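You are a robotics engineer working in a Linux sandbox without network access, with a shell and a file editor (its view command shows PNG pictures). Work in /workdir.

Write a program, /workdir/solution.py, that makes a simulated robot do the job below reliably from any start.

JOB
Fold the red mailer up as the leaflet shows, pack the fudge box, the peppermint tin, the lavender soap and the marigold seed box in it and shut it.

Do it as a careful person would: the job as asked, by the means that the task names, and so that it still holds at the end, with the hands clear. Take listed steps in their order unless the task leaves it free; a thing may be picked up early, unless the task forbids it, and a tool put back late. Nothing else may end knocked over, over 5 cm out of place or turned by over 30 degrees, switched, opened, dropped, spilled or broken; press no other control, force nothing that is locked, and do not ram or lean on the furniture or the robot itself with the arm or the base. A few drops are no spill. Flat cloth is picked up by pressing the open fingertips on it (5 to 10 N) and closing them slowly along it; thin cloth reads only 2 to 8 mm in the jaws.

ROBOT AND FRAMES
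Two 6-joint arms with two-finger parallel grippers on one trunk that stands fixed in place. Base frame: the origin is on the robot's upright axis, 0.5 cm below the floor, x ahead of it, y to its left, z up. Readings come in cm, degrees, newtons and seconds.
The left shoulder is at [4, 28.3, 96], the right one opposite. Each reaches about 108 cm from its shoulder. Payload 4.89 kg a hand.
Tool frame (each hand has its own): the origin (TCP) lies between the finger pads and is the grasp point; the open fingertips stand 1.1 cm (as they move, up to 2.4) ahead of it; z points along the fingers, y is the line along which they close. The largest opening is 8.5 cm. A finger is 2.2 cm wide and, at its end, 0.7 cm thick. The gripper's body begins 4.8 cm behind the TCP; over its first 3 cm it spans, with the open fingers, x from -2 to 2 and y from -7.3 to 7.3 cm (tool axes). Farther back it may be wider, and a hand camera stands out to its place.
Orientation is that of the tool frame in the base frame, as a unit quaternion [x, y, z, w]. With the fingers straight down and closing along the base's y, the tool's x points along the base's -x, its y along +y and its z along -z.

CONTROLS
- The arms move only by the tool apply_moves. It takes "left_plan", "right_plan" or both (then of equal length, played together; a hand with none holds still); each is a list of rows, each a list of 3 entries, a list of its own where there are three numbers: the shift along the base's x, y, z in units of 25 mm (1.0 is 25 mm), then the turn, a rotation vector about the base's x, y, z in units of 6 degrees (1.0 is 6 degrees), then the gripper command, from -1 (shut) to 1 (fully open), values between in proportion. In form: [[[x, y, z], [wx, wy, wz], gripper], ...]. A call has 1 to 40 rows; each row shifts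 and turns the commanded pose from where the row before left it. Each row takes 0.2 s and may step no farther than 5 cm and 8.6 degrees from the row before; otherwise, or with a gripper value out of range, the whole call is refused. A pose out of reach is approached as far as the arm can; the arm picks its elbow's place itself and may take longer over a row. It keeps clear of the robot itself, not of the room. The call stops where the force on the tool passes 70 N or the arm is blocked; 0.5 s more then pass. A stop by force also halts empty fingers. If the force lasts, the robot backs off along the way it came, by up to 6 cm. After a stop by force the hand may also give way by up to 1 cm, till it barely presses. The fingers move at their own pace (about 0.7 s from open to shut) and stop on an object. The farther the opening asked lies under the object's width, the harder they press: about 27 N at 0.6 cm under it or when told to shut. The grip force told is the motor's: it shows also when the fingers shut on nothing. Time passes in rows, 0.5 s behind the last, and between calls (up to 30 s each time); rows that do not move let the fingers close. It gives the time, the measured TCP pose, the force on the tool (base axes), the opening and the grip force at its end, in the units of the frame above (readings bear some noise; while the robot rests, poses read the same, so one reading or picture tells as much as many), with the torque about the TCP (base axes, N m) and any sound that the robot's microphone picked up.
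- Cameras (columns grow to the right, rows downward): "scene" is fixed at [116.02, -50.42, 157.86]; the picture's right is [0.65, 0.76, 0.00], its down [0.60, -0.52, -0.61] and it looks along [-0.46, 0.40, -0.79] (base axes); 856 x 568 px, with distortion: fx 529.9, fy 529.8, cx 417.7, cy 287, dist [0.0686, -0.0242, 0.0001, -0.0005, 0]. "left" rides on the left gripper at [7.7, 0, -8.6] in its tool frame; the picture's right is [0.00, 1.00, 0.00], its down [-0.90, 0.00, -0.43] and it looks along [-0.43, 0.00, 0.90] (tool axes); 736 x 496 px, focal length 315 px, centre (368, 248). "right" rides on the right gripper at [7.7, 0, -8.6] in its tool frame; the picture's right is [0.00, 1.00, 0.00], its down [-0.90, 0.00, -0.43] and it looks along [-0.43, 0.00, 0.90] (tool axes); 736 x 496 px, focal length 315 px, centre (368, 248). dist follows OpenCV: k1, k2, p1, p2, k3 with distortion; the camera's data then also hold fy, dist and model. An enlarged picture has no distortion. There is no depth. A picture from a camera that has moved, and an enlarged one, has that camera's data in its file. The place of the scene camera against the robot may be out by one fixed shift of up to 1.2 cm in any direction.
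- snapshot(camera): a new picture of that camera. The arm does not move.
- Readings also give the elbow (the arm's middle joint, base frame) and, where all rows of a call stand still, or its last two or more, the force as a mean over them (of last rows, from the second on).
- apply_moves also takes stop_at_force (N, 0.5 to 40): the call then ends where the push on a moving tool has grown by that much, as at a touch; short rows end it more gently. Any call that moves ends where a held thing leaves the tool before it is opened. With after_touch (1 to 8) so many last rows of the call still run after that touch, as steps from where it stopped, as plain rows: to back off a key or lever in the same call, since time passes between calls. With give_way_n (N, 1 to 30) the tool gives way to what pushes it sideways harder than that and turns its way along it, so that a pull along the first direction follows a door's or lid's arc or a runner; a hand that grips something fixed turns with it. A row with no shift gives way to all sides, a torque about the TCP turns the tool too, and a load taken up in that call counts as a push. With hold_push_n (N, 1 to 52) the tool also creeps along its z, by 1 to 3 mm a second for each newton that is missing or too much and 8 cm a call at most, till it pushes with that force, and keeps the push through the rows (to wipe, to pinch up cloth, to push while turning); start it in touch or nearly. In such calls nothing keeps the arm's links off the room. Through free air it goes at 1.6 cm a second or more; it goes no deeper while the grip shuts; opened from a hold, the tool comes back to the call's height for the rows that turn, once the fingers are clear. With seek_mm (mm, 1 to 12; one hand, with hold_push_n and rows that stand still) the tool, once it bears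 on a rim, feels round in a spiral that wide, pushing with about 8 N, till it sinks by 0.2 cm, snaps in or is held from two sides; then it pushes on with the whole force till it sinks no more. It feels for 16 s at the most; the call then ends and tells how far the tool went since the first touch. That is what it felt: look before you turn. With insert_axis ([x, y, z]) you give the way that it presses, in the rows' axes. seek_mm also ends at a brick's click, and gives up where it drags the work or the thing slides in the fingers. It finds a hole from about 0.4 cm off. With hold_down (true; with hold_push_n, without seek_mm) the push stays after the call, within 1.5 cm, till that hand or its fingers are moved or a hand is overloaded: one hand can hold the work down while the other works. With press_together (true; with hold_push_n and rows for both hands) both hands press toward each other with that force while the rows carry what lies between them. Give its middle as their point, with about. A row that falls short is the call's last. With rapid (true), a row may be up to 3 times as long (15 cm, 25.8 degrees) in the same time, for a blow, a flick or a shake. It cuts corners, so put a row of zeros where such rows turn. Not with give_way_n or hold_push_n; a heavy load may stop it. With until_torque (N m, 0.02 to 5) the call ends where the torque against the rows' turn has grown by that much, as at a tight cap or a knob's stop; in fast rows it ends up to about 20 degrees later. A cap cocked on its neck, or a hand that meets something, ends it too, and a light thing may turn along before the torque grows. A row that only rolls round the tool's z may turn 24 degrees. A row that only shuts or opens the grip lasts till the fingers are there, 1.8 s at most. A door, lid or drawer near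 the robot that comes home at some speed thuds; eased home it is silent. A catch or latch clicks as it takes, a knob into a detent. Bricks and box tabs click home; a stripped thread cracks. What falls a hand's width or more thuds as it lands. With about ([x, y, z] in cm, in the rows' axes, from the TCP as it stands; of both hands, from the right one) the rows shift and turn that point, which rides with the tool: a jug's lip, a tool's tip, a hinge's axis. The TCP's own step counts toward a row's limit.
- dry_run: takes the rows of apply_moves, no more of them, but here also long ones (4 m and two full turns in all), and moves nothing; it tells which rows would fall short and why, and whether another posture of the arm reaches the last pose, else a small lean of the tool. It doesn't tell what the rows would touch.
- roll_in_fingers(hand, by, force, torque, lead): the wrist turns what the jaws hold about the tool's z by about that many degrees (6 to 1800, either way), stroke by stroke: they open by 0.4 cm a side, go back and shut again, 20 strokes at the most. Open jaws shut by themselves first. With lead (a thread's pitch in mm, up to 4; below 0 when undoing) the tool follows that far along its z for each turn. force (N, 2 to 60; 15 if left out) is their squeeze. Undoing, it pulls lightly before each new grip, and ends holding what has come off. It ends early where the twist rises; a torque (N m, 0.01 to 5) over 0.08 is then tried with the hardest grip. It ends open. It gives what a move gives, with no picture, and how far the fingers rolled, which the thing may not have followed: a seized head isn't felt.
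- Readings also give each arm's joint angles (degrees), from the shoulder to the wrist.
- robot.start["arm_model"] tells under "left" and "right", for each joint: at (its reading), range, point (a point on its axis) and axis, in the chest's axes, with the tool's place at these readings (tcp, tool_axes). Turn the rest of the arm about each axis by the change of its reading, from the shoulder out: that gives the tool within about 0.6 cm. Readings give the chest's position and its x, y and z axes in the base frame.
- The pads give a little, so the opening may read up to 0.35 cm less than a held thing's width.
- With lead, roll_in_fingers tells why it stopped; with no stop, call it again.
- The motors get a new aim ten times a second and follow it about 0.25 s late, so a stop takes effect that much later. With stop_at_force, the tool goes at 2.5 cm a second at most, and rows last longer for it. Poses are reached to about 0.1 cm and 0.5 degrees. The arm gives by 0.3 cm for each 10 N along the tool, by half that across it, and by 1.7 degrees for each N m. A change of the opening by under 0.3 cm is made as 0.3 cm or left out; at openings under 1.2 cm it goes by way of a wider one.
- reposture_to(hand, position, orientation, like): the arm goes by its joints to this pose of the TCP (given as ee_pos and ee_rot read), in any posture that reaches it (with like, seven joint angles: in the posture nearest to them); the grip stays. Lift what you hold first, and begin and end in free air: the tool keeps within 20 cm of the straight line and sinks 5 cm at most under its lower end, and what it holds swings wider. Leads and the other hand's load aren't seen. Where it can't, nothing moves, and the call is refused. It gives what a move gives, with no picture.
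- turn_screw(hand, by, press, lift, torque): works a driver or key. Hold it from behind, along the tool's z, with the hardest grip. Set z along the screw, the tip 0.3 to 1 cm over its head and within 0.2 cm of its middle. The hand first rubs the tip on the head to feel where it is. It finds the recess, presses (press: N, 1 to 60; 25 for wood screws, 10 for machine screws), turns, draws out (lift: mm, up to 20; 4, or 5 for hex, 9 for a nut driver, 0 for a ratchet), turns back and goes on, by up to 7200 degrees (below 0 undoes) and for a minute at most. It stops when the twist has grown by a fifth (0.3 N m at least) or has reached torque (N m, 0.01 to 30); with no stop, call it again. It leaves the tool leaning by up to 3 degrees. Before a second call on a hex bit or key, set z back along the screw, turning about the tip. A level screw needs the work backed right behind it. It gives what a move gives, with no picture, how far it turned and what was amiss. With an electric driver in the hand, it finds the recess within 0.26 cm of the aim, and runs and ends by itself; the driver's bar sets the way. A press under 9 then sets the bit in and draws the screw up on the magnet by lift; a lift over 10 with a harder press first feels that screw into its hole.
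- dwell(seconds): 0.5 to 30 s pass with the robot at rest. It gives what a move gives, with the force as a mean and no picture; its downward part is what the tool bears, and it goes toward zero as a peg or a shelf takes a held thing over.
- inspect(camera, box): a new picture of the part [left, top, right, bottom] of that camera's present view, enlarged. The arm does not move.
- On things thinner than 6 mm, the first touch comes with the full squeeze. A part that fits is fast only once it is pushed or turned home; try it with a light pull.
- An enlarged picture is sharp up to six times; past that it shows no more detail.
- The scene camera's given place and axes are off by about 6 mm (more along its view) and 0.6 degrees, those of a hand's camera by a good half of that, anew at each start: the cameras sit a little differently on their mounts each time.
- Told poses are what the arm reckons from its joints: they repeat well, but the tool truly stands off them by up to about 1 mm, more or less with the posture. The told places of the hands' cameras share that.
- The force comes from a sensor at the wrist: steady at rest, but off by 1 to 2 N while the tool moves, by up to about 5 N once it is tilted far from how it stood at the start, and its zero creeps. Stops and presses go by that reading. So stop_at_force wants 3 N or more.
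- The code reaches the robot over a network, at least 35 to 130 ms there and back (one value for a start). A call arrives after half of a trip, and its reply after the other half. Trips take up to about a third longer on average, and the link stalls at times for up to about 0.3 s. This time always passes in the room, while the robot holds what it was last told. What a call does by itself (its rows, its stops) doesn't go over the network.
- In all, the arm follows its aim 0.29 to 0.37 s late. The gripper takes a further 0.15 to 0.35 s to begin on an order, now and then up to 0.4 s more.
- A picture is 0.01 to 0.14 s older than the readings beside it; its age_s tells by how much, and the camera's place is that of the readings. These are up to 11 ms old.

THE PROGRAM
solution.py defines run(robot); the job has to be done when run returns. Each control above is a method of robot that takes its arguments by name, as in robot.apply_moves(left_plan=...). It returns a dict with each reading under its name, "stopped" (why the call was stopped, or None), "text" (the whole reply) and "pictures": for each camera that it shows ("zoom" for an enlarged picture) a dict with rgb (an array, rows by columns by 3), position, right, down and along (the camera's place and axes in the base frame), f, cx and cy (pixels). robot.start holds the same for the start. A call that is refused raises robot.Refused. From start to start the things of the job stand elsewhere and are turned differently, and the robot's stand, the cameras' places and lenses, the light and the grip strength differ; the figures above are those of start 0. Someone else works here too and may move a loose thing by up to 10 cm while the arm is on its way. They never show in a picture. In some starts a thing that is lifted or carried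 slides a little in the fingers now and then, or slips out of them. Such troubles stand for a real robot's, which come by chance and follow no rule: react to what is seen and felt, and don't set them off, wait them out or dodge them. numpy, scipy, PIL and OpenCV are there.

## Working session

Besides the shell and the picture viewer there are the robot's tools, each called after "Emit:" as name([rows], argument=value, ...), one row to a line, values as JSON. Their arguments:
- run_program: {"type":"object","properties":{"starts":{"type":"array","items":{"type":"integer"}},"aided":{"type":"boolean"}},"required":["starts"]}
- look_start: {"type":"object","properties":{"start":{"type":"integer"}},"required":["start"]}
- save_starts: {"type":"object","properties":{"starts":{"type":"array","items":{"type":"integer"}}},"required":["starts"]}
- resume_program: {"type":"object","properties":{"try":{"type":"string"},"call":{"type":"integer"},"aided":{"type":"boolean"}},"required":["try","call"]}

Start 0 reads:
time_s: 0.0
left_ee_pos: [59.52, 20.84, 107.13]
left_ee_rot: [0.0, 1.0, 0.0, 0.0]
left_ft_force: [0.0, 0.0, 0.0]
left_torque: [0.0, 0.0, 0.0]
left_gripper_width: 8.53
left_grasp_force: 0.0
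left_joint angles: [8.1, 9.9, 0.0, 89.7, 99.6, 90.0, 8.1]
left_elbow: [13.19, 40.28, 137.91]
right_ee_pos: [59.63, -35.04, 101.11]
right_ee_rot: [0.0, 1.0, 0.0, 0.0]
right_ft_force: [0.0, 0.0, 0.0]
right_torque: [0.0, 0.0, 0.0]
right_gripper_width: 8.53
right_grasp_force: 0.0
right_joint angles: [-7.0, 7.2, 0.0, 101.9, 109.1, 90.0, -7.0]
right_elbow: [11.41, -42.0, 138.21]
chest position: [-0.0, 0.01, 96.0]
chest axes: [[1.0, 0.0, 0.0], [0.0, 1.0, 0.0], [0.0, 0.0, 1.0]]
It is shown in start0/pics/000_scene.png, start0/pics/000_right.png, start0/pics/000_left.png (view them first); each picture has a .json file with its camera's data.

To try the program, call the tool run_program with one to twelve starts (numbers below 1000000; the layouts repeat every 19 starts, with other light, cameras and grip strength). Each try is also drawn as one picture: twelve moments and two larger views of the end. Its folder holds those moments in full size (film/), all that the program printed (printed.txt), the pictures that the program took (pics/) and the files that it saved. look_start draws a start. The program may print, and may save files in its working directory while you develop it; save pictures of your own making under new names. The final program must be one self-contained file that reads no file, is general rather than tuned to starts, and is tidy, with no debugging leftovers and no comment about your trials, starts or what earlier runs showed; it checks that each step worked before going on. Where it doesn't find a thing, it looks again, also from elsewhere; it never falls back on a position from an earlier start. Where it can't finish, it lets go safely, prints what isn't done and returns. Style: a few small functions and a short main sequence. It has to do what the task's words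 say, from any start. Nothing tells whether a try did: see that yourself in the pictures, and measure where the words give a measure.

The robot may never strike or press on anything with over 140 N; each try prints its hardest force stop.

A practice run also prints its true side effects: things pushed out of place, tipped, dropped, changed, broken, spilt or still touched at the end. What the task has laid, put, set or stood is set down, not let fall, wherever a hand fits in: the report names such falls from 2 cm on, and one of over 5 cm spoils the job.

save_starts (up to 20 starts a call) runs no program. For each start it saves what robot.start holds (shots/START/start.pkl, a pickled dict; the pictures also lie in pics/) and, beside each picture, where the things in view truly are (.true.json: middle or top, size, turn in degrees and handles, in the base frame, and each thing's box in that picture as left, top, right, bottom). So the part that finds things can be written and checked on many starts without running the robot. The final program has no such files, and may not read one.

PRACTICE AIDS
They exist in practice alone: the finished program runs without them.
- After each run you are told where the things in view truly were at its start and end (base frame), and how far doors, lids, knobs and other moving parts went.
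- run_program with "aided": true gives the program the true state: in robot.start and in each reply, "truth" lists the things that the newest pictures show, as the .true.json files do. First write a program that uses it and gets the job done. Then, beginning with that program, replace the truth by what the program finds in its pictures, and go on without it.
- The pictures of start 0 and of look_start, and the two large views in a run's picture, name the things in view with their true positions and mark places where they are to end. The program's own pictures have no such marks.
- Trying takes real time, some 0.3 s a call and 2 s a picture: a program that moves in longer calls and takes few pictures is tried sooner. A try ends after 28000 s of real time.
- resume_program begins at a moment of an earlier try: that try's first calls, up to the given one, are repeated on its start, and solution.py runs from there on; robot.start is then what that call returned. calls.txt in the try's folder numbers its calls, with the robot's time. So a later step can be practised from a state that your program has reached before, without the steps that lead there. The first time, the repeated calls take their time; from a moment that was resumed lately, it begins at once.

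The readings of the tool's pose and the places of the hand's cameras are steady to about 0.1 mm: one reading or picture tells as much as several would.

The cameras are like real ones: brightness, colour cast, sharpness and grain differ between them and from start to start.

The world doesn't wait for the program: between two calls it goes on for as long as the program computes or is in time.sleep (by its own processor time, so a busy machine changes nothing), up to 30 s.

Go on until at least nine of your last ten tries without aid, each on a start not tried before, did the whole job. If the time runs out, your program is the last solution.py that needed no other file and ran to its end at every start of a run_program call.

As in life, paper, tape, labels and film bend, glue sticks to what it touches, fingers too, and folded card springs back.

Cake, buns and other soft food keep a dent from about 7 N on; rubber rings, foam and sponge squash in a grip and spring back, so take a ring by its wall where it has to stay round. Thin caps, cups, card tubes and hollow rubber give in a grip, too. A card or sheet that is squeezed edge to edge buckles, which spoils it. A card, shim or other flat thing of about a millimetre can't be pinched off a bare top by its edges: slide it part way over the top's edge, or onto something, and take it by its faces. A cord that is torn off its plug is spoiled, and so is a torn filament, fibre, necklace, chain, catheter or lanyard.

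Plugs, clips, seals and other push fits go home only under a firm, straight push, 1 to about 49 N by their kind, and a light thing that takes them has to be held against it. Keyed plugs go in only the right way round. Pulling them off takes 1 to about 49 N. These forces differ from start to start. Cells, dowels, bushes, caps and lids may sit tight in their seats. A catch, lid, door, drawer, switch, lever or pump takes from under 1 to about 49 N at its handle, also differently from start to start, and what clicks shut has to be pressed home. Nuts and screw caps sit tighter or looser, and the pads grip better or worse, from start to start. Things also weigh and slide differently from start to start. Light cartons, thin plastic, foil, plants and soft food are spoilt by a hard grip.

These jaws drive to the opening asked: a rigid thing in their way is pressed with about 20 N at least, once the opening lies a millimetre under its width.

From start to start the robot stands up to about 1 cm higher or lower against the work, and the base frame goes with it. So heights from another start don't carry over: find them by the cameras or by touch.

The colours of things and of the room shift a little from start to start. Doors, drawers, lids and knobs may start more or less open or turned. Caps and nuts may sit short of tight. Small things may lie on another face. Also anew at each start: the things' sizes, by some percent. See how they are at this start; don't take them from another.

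```bash
cd /workdir && ls -laR . | head -50 && cat start0/pics/*.json; nproc; free -g; python3 -V
```

```text
.:
total 16
drwxr-xr-x  4 agent agent 4096 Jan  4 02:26 .
drwxr-xr-x 22 root  root  4096 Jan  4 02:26 ..
drwxr-xr-x  2 agent agent 4096 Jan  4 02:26 pics
drwxr-xr-x  3 agent agent 4096 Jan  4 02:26 start0

./pics:
total 8
drwxr-xr-x 2 agent agent 4096 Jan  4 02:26 .
drwxr-xr-x 4 agent agent 4096 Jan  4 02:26 ..

./start0:
total 12
drwxr-xr-x 3 agent agent 4096 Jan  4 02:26 .
drwxr-xr-x 4 agent agent 4096 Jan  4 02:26 ..
drwxr-xr-x 2 agent agent 4096 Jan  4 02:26 pics

./start0/pics:
total 1764
drwxr-xr-x 2 agent agent   4096 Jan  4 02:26 .
drwxr-xr-x 3 agent agent   4096 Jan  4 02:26 ..
-rw-r--r-- 1 agent agent    190 Jan  1  1970 000_left.json
-rw-r--r-- 1 agent agent 506658 Jan  1  1970 000_left.png
-rw-r--r-- 1 agent agent    192 Jan  1  1970 000_right.json
-rw-r--r-- 1 agent agent 550694 Jan  1  1970 000_right.png
-rw-r--r-- 1 agent agent    275 Jan  1  1970 000_scene.json
-rw-r--r-- 1 agent agent 724455 Jan  1  1970 000_scene.png
{"position": [51.79, 20.73, 115.63], "right": [0.001, 1.0, 0.0005], "down": [0.9022, -0.0011, 0.4313], "along": [0.4313, -0.0, -0.9022], "f": 314.9, "cx": 368.0, "cy": 248.0, "age_s": 0.051}{"position": [52.03, -35.02, 109.69], "right": [0.0007, 1.0, 0.0003], "down": [0.9023, -0.0007, 0.4311], "along": [0.4311, -0.0, -0.9023], "f": 314.9, "cx": 368.0, "cy": 248.0, "age_s": 0.041}{"position": [116.02, -50.42, 157.86], "right": [0.6524, 0.7579, 0.0], "down": [0.6006, -0.517, -0.6099], "along": [-0.4622, 0.3979, -0.7925], "f": 529.9, "cx": 417.7, "cy": 287.0, "fy": 529.8, "dist": [0.0686, -0.0242, 0.0001, -0.0005, 0], "model": "radial", "age_s": 0.035}2
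               total        used        free      shared  buff/cache   available
Mem:               3           0           3           0           0           3
Swap:              0           0           0
Python 3.13.15
```

View /workdir/start0/pics/000_scene.png

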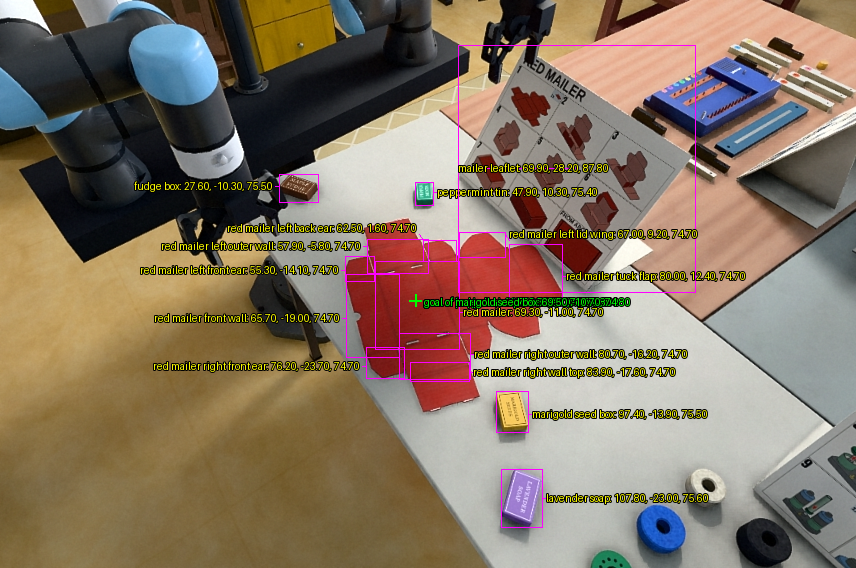

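View /workdir/start0/pics/000_right.png

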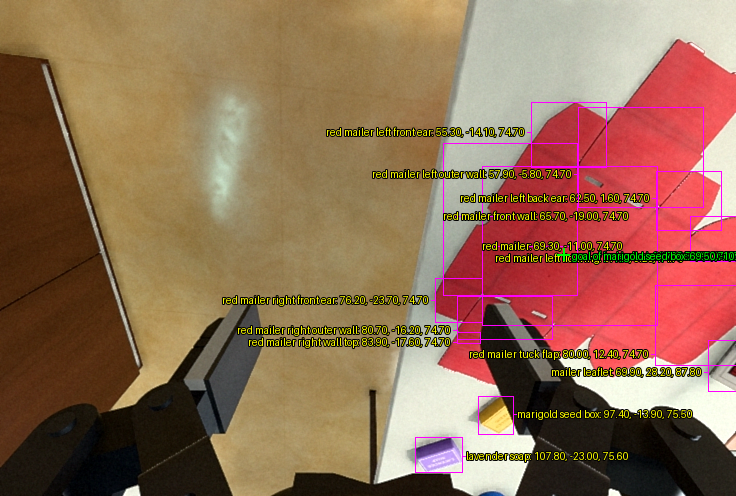

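View /workdir/start0/pics/000_left.png

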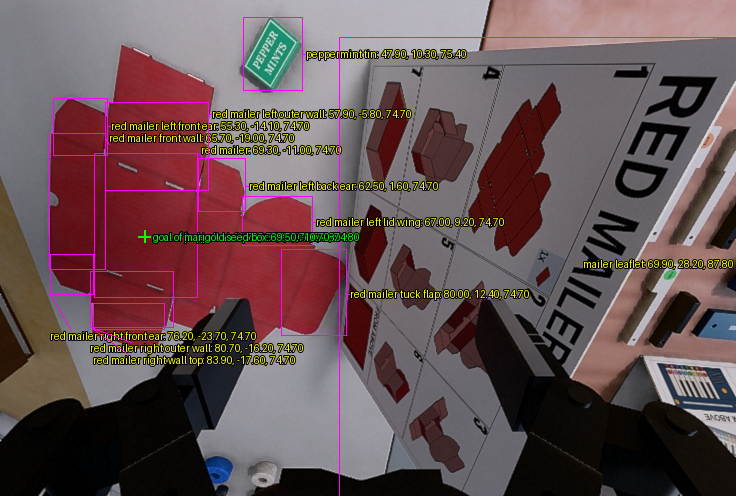

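Emit:
save_starts(starts=[0,1,2,3,4,5,6,7,8,9,10,11,12,13,14,15,16,17,18])

```text
shots/0: start.pkl, pics/000_scene.true.json, pics/000_right.true.json, pics/000_left.true.json
shots/1: start.pkl, pics/000_scene.true.json, pics/000_right.true.json, pics/000_left.true.json
shots/2: start.pkl, pics/000_scene.true.json, pics/000_right.true.json, pics/000_left.true.json
shots/3: start.pkl, pics/000_scene.true.json, pics/000_right.true.json, pics/000_left.true.json
shots/4: start.pkl, pics/000_scene.true.json, pics/000_right.true.json, pics/000_left.true.json
shots/5: start.pkl, pics/000_scene.true.json, pics/000_right.true.json, pics/000_left.true.json
shots/6: start.pkl, pics/000_scene.true.json, pics/000_right.true.json, pics/000_left.true.json
shots/7: start.pkl, pics/000_scene.true.json, pics/000_right.true.json, pics/000_left.true.json
shots/8: start.pkl, pics/000_scene.true.json, pics/000_right.true.json, pics/000_left.true.json
shots/9: start.pkl, pics/000_scene.true.json, pics/000_right.true.json, pics/000_left.true.json
shots/10: start.pkl, pics/000_scene.true.json, pics/000_right.true.json, pics/000_left.true.json
shots/11: start.pkl, pics/000_scene.true.json, pics/000_right.true.json, pics/000_left.true.json
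shots/12: start.pkl, pics/000_scene.true.json, pics/000_right.true.json, pics/000_left.true.json
shots/13: start.pkl, pics/000_scene.true.json, pics/000_right.true.json, pics/000_left.true.json
shots/14: start.pkl, pics/000_scene.true.json, pics/000_right.true.json, pics/000_left.true.json
shots/15: start.pkl, pics/000_scene.true.json, pics/000_right.true.json, pics/000_left.true.json
shots/16: start.pkl, pics/000_scene.true.json, pics/000_right.true.json, pics/000_left.true.json
shots/17: start.pkl, pics/000_scene.true.json, pics/000_right.true.json, pics/000_left.true.json
shots/18: start.pkl, pics/000_scene.true.json, pics/000_right.true.json, pics/000_left.true.json
```

```bash
cd /workdir && ls -R shots/0 && cat shots/0/pics/000_scene.true.json; echo; python3 -c "
import pickle
d=pickle.load(open('shots/0/start.pkl','rb'))
for k,v in d.items():
    if k=='pictures':
        for c,p in v.items(): print(c,{a:(b if a!='rgb' else b.shape) for a,b in p.items()})
    else: print(k,v)
"; pip list 2>/dev/null
```

```text
shots/0:
pics
start.pkl

shots/0/pics:
000_left.json
000_left.png
000_left.true.json
000_right.json
000_right.png
000_right.true.json
000_scene.json
000_scene.png
000_scene.true.json
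{"time_s": 0.0, "things": [{"name": "red mailer", "centre": [69.3, -11.0, 74.7], "size": [18.6, 11.3, 0.3], "yaw": -24.0, "tilt": 0, "foot_top_z": [74.5, 74.8], "box": [375, 261, 459, 349]}, {"name": "fudge box", "centre": [27.6, -10.3, 75.5], "size": [7.4, 4.4, 2.0], "yaw": 25.0, "tilt": 0, "foot_top_z": [74.5, 76.6], "box": [279, 174, 318, 202]}, {"name": "red mailer inside", "top": [69.5, -10.7, 74.8], "size": [14.2, 8.6], "yaw": -24.0}, {"name": "peppermint tin", "centre": [47.9, 10.3, 75.4], "size": [5.9, 3.8, 1.8], "yaw": 142.0, "tilt": 0, "foot_top_z": [74.5, 76.3], "box": [415, 182, 433, 205]}, {"name": "lavender soap", "centre": [107.8, -23.0, 75.6], "size": [6.8, 4.4, 2.1], "yaw": -62.0, "tilt": 0, "foot_top_z": [74.5, 76.7], "box": [501, 469, 542, 527]}, {"name": "marigold seed box", "centre": [97.4, -13.9, 75.5], "size": [6.1, 4.0, 1.9], "yaw": -35.0, "tilt": 0, "foot_top_z": [74.5, 76.4], "box": [496, 391, 528, 432]}, {"name": "mailer leaflet", "centre": [69.9, 28.2, 87.8], "size": [42.0, 19.3, 26.5], "yaw": -7.0, "tilt": 0, "foot_top_z": [74.5, 101.1], "box": [458, 45, 695, 292]}, {"name": "red mailer front wall", "centre": [65.7, -19.0, 74.7], "moves": "turns", "axis": [-0.91, 0.41, 0.0], "pivot": [67.0, -16.2, 74.7], "now": 0.0, "shut_open": [90.0, 0.0], "box": [346, 274, 399, 357]}, {"name": "red mailer right front ear", "centre": [76.2, -23.7, 74.7], "handles": [[78.1, -24.1, 74.7]], "moves": "turns", "axis": [-0.41, -0.91, 0.0], "pivot": [73.8, -22.8, 74.7], "now": -0.0, "shut_open": [90.0, 0.0], "box": [366, 347, 404, 378]}, {"name": "red mailer left front ear", "centre": [55.3, -14.1, 74.7], "handles": [[53.7, -13.0, 74.7]], "moves": "turns", "axis": [0.41, 0.91, 0.0], "pivot": [57.5, -15.4, 74.7], "now": -0.0, "shut_open": [90.0, 0.0], "box": [345,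 256, 374, 281]}, {"name": "red mailer left lid wing", "centre": [67.0, 9.2, 74.7], "handles": [[65.4, 11.2, 74.7]], "moves": "turns", "axis": [0.41, 0.91, 0.0], "pivot": [69.0, 8.1, 74.7], "now": 0.0, "shut_open": [90.0, 0.0], "box": [459, 232, 505, 257]}, {"name": "red mailer left back ear", "centre": [62.5, 1.6, 74.7], "handles": [[60.5, 2.1, 74.7]], "moves": "turns", "axis": [0.41, 0.91, 0.0], "pivot": [64.8, 0.8, 74.7], "now": 0.0, "shut_open": [90.0, 0.0], "box": [423, 240, 456, 261]}, {"name": "red mailer right outer wall", "centre": [80.7, -16.2, 74.7], "moves": "turns", "axis": [-0.41, -0.91, 0.0], "pivot": [77.8, -14.9, 74.7], "now": -0.0, "shut_open": [90.0, 0.0], "box": [399, 333, 470, 379]}, {"name": "red mailer tuck flap", "centre": [80.0, 12.4, 74.7], "handles": [[80.8, 14.2, 74.7]], "moves": "turns", "axis": [0.91, -0.41, 0.0], "pivot": [78.8, 9.8, 74.7], "now": -0.0, "shut_open": [90.0, 0.0], "box": [509, 244, 562, 306]}, {"name": "red mailer left outer wall", "centre": [57.9, -5.8, 74.7], "moves": "turns", "axis": [0.41, 0.91, 0.0], "pivot": [60.8, -7.2, 74.7], "now": -0.0, "shut_open": [90.0, 0.0], "box": [367, 239, 428, 273]}, {"name": "red mailer right wall top", "centre": [83.9, -17.6, 74.7], "moves": "turns", "axis": [-0.41, -0.91, 0.0], "pivot": [83.6, -17.5, 74.7], "now": 0.0, "shut_open": [90.0, 0.0], "box": [410, 362, 469, 381]}]}
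stopped None
text time_s: 0.0
left_ee_pos: [59.52, 20.84, 107.13]
left_ee_rot: [0.0, 1.0, 0.0, 0.0]
left_ft_force: [0.0, 0.0, 0.0]
left_torque: [0.0, 0.0, 0.0]
left_gripper_width: 8.53
left_grasp_force: 0.0
left_joint angles: [8.1, 9.9, 0.0, 89.7, 99.6, 90.0, 8.1]
left_elbow: [13.19, 40.28, 137.91]
right_ee_pos: [59.63, -35.04, 101.11]
right_ee_rot: [0.0, 1.0, 0.0, 0.0]
right_ft_force: [0.0, 0.0, 0.0]
right_torque: [0.0, 0.0, 0.0]
right_gripper_width: 8.53
right_grasp_force: 0.0
right_joint angles: [-7.0, 7.2, 0.0, 101.9, 109.1, 90.0, -7.0]
right_elbow: [11.41, -42.0, 138.21]
chest position: [-0.0, 0.01, 96.0]
chest axes: [[1.0, 0.0, 0.0], [0.0, 1.0, 0.0], [0.0, 0.0, 1.0]]
time_s 0.0
left_ee_pos [59.52, 20.84, 107.13]
left_ee_rot [0.0, 1.0, 0.0, 0.0]
left_ft_force [0.0, 0.0, 0.0]
left_torque [0.0, 0.0, 0.0]
left_gripper_width 8.53
left_grasp_force 0.0
left_joint angles [8.1, 9.9, 0.0, 89.7, 99.6, 90.0, 8.1]
left_elbow [13.19, 40.28, 137.91]
right_ee_pos [59.63, -35.04, 101.11]
right_ee_rot [0.0, 1.0, 0.0, 0.0]
right_ft_force [0.0, 0.0, 0.0]
right_torque [0.0, 0.0, 0.0]
right_gripper_width 8.53
right_grasp_force 0.0
right_joint angles [-7.0, 7.2, 0.0, 101.9, 109.1, 90.0, -7.0]
right_elbow [11.41, -42.0, 138.21]
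chest position [-0.0, 0.01, 96.0]
chest axes [[1.0, 0.0, 0.0], [0.0, 1.0, 0.0], [0.0, 0.0, 1.0]]
scene {'position': array([116.02, -50.42, 157.86]), 'right': array([0.6524, 0.7579, 0.    ]), 'down': array([ 0.6006, -0.517 , -0.6099]), 'along': array([-0.4622,  0.3979, -0.7925]), 'f': 529.9, 'cx': 417.7, 'cy': 287.0, 'fy': 529.8, 'dist': array([ 0.0686, -0.0242,  0.0001, -0.0005,  0.    ]), 'model': 'radial', 'age_s': 0.035, 'rgb': (568, 856, 3)}
right {'position': array([ 52.03, -35.02, 109.69]), 'right': array([7.e-04, 1.e+00, 3.e-04]), 'down': array([ 9.023e-01, -7.000e-04,  4.311e-01]), 'along': array([ 0.4311, -0.    , -0.9023]), 'f': 314.9, 'cx': 368.0, 'cy': 248.0, 'age_s': 0.041, 'rgb': (496, 736, 3)}
left {'position': array([ 51.79,  20.73, 115.63]), 'right': array([1.e-03, 1.e+00, 5.e-04]), 'down': array([ 0.9022, -0.0011,  0.4313]), 'along': array([ 0.4313, -0.    , -0.9022]), 'f': 314.9, 'cx': 368.0, 'cy': 248.0, 'age_s': 0.051, 'rgb': (496, 736, 3)}
arm_model {'left': {'at': [8.13, 9.94, 0.0, 89.66, 99.56, 90.03, 8.14], 'range': [[-170.0, 170.0], [-95.0, 112.0], [0.0, 0.0], [2.0, 164.0], [-66.0, 273.0], [-170.0, 170.0], [-175.0, 175.0]], 'point': [[6.0, 42.0, 0.0], [4.05, 28.34, 0.0], [4.05, 28.34, 0.0], [13.16, 40.27, 41.86], [51.43, 34.8, 35.33], [49.63, 22.23, 35.33], [59.53, 20.82, 25.32]], 'axis': [[0.0, 0.0, -1.0], [0.1414, 0.99, 0.0], [0.0, 0.0, 0.0], [0.1414, 0.99, 0.0], [-0.1414, -0.99, 0.0], [0.99, -0.1414, -0.0006], [0.0005, -0.0007, 1.0]], 'slides': [False, False, False, False, False, False, False], 'tcp': [59.52, 20.83, 11.12], 'tool_axes': [[-1.0, -0.0001, 0.0005], [-0.0001, 1.0, 0.0007], [-0.0005, 0.0007, -1.0]]}, 'right': {'at': [-6.97, 7.24, 0.0, 101.85, 109.06, 89.98, -6.97], 'range': [[-170.0, 170.0], [-95.0, 112.0], [0.0, 0.0], [2.0, 164.0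], [-66.0, 273.0], [-170.0, 170.0], [-175.0, 175.0]], 'point': [[6.0, -42.0, 0.0], [7.67, -28.3, 0.0], [7.67, -28.3, 0.0], [11.4, -41.96, 42.16], [48.17, -46.45, 29.33], [49.71, -33.84, 29.33], [59.63, -35.05, 19.33]], 'axis': [[0.0, 0.0, 1.0], [0.1213, 0.9926, 0.0], [0.0, 0.0, 0.0], [0.1213, 0.9926, 0.0], [-0.1213, -0.9926, 0.0], [-0.9926, 0.1213, 0.0007], [-0.0007, 0.0005, -1.0]], 'slides': [False, False, False, False, False, False, False], 'tcp': [59.62, -35.04, 5.12], 'tool_axes': [[-1.0, -0.0002, 0.0007], [-0.0002, 1.0, 0.0005], [-0.0007, 0.0005, -1.0]]}}
```

```bash
cd /workdir && mkdir -p my && python3 -c "
from PIL import Image
for g in range(0,19,6):
    ims=[Image.open(f'shots/{i}/pics/000_scene.png') for i in range(g,min(g+6,19))]
    W=Image.new('RGB',(856*2,568*3))
    for k,im in enumerate(ims): W.paste(im,((k%2)*856,(k//2)*568))
    W.save(f'my/scenes{g}.jpg',quality=90)
"
```

```text
(no output)
```

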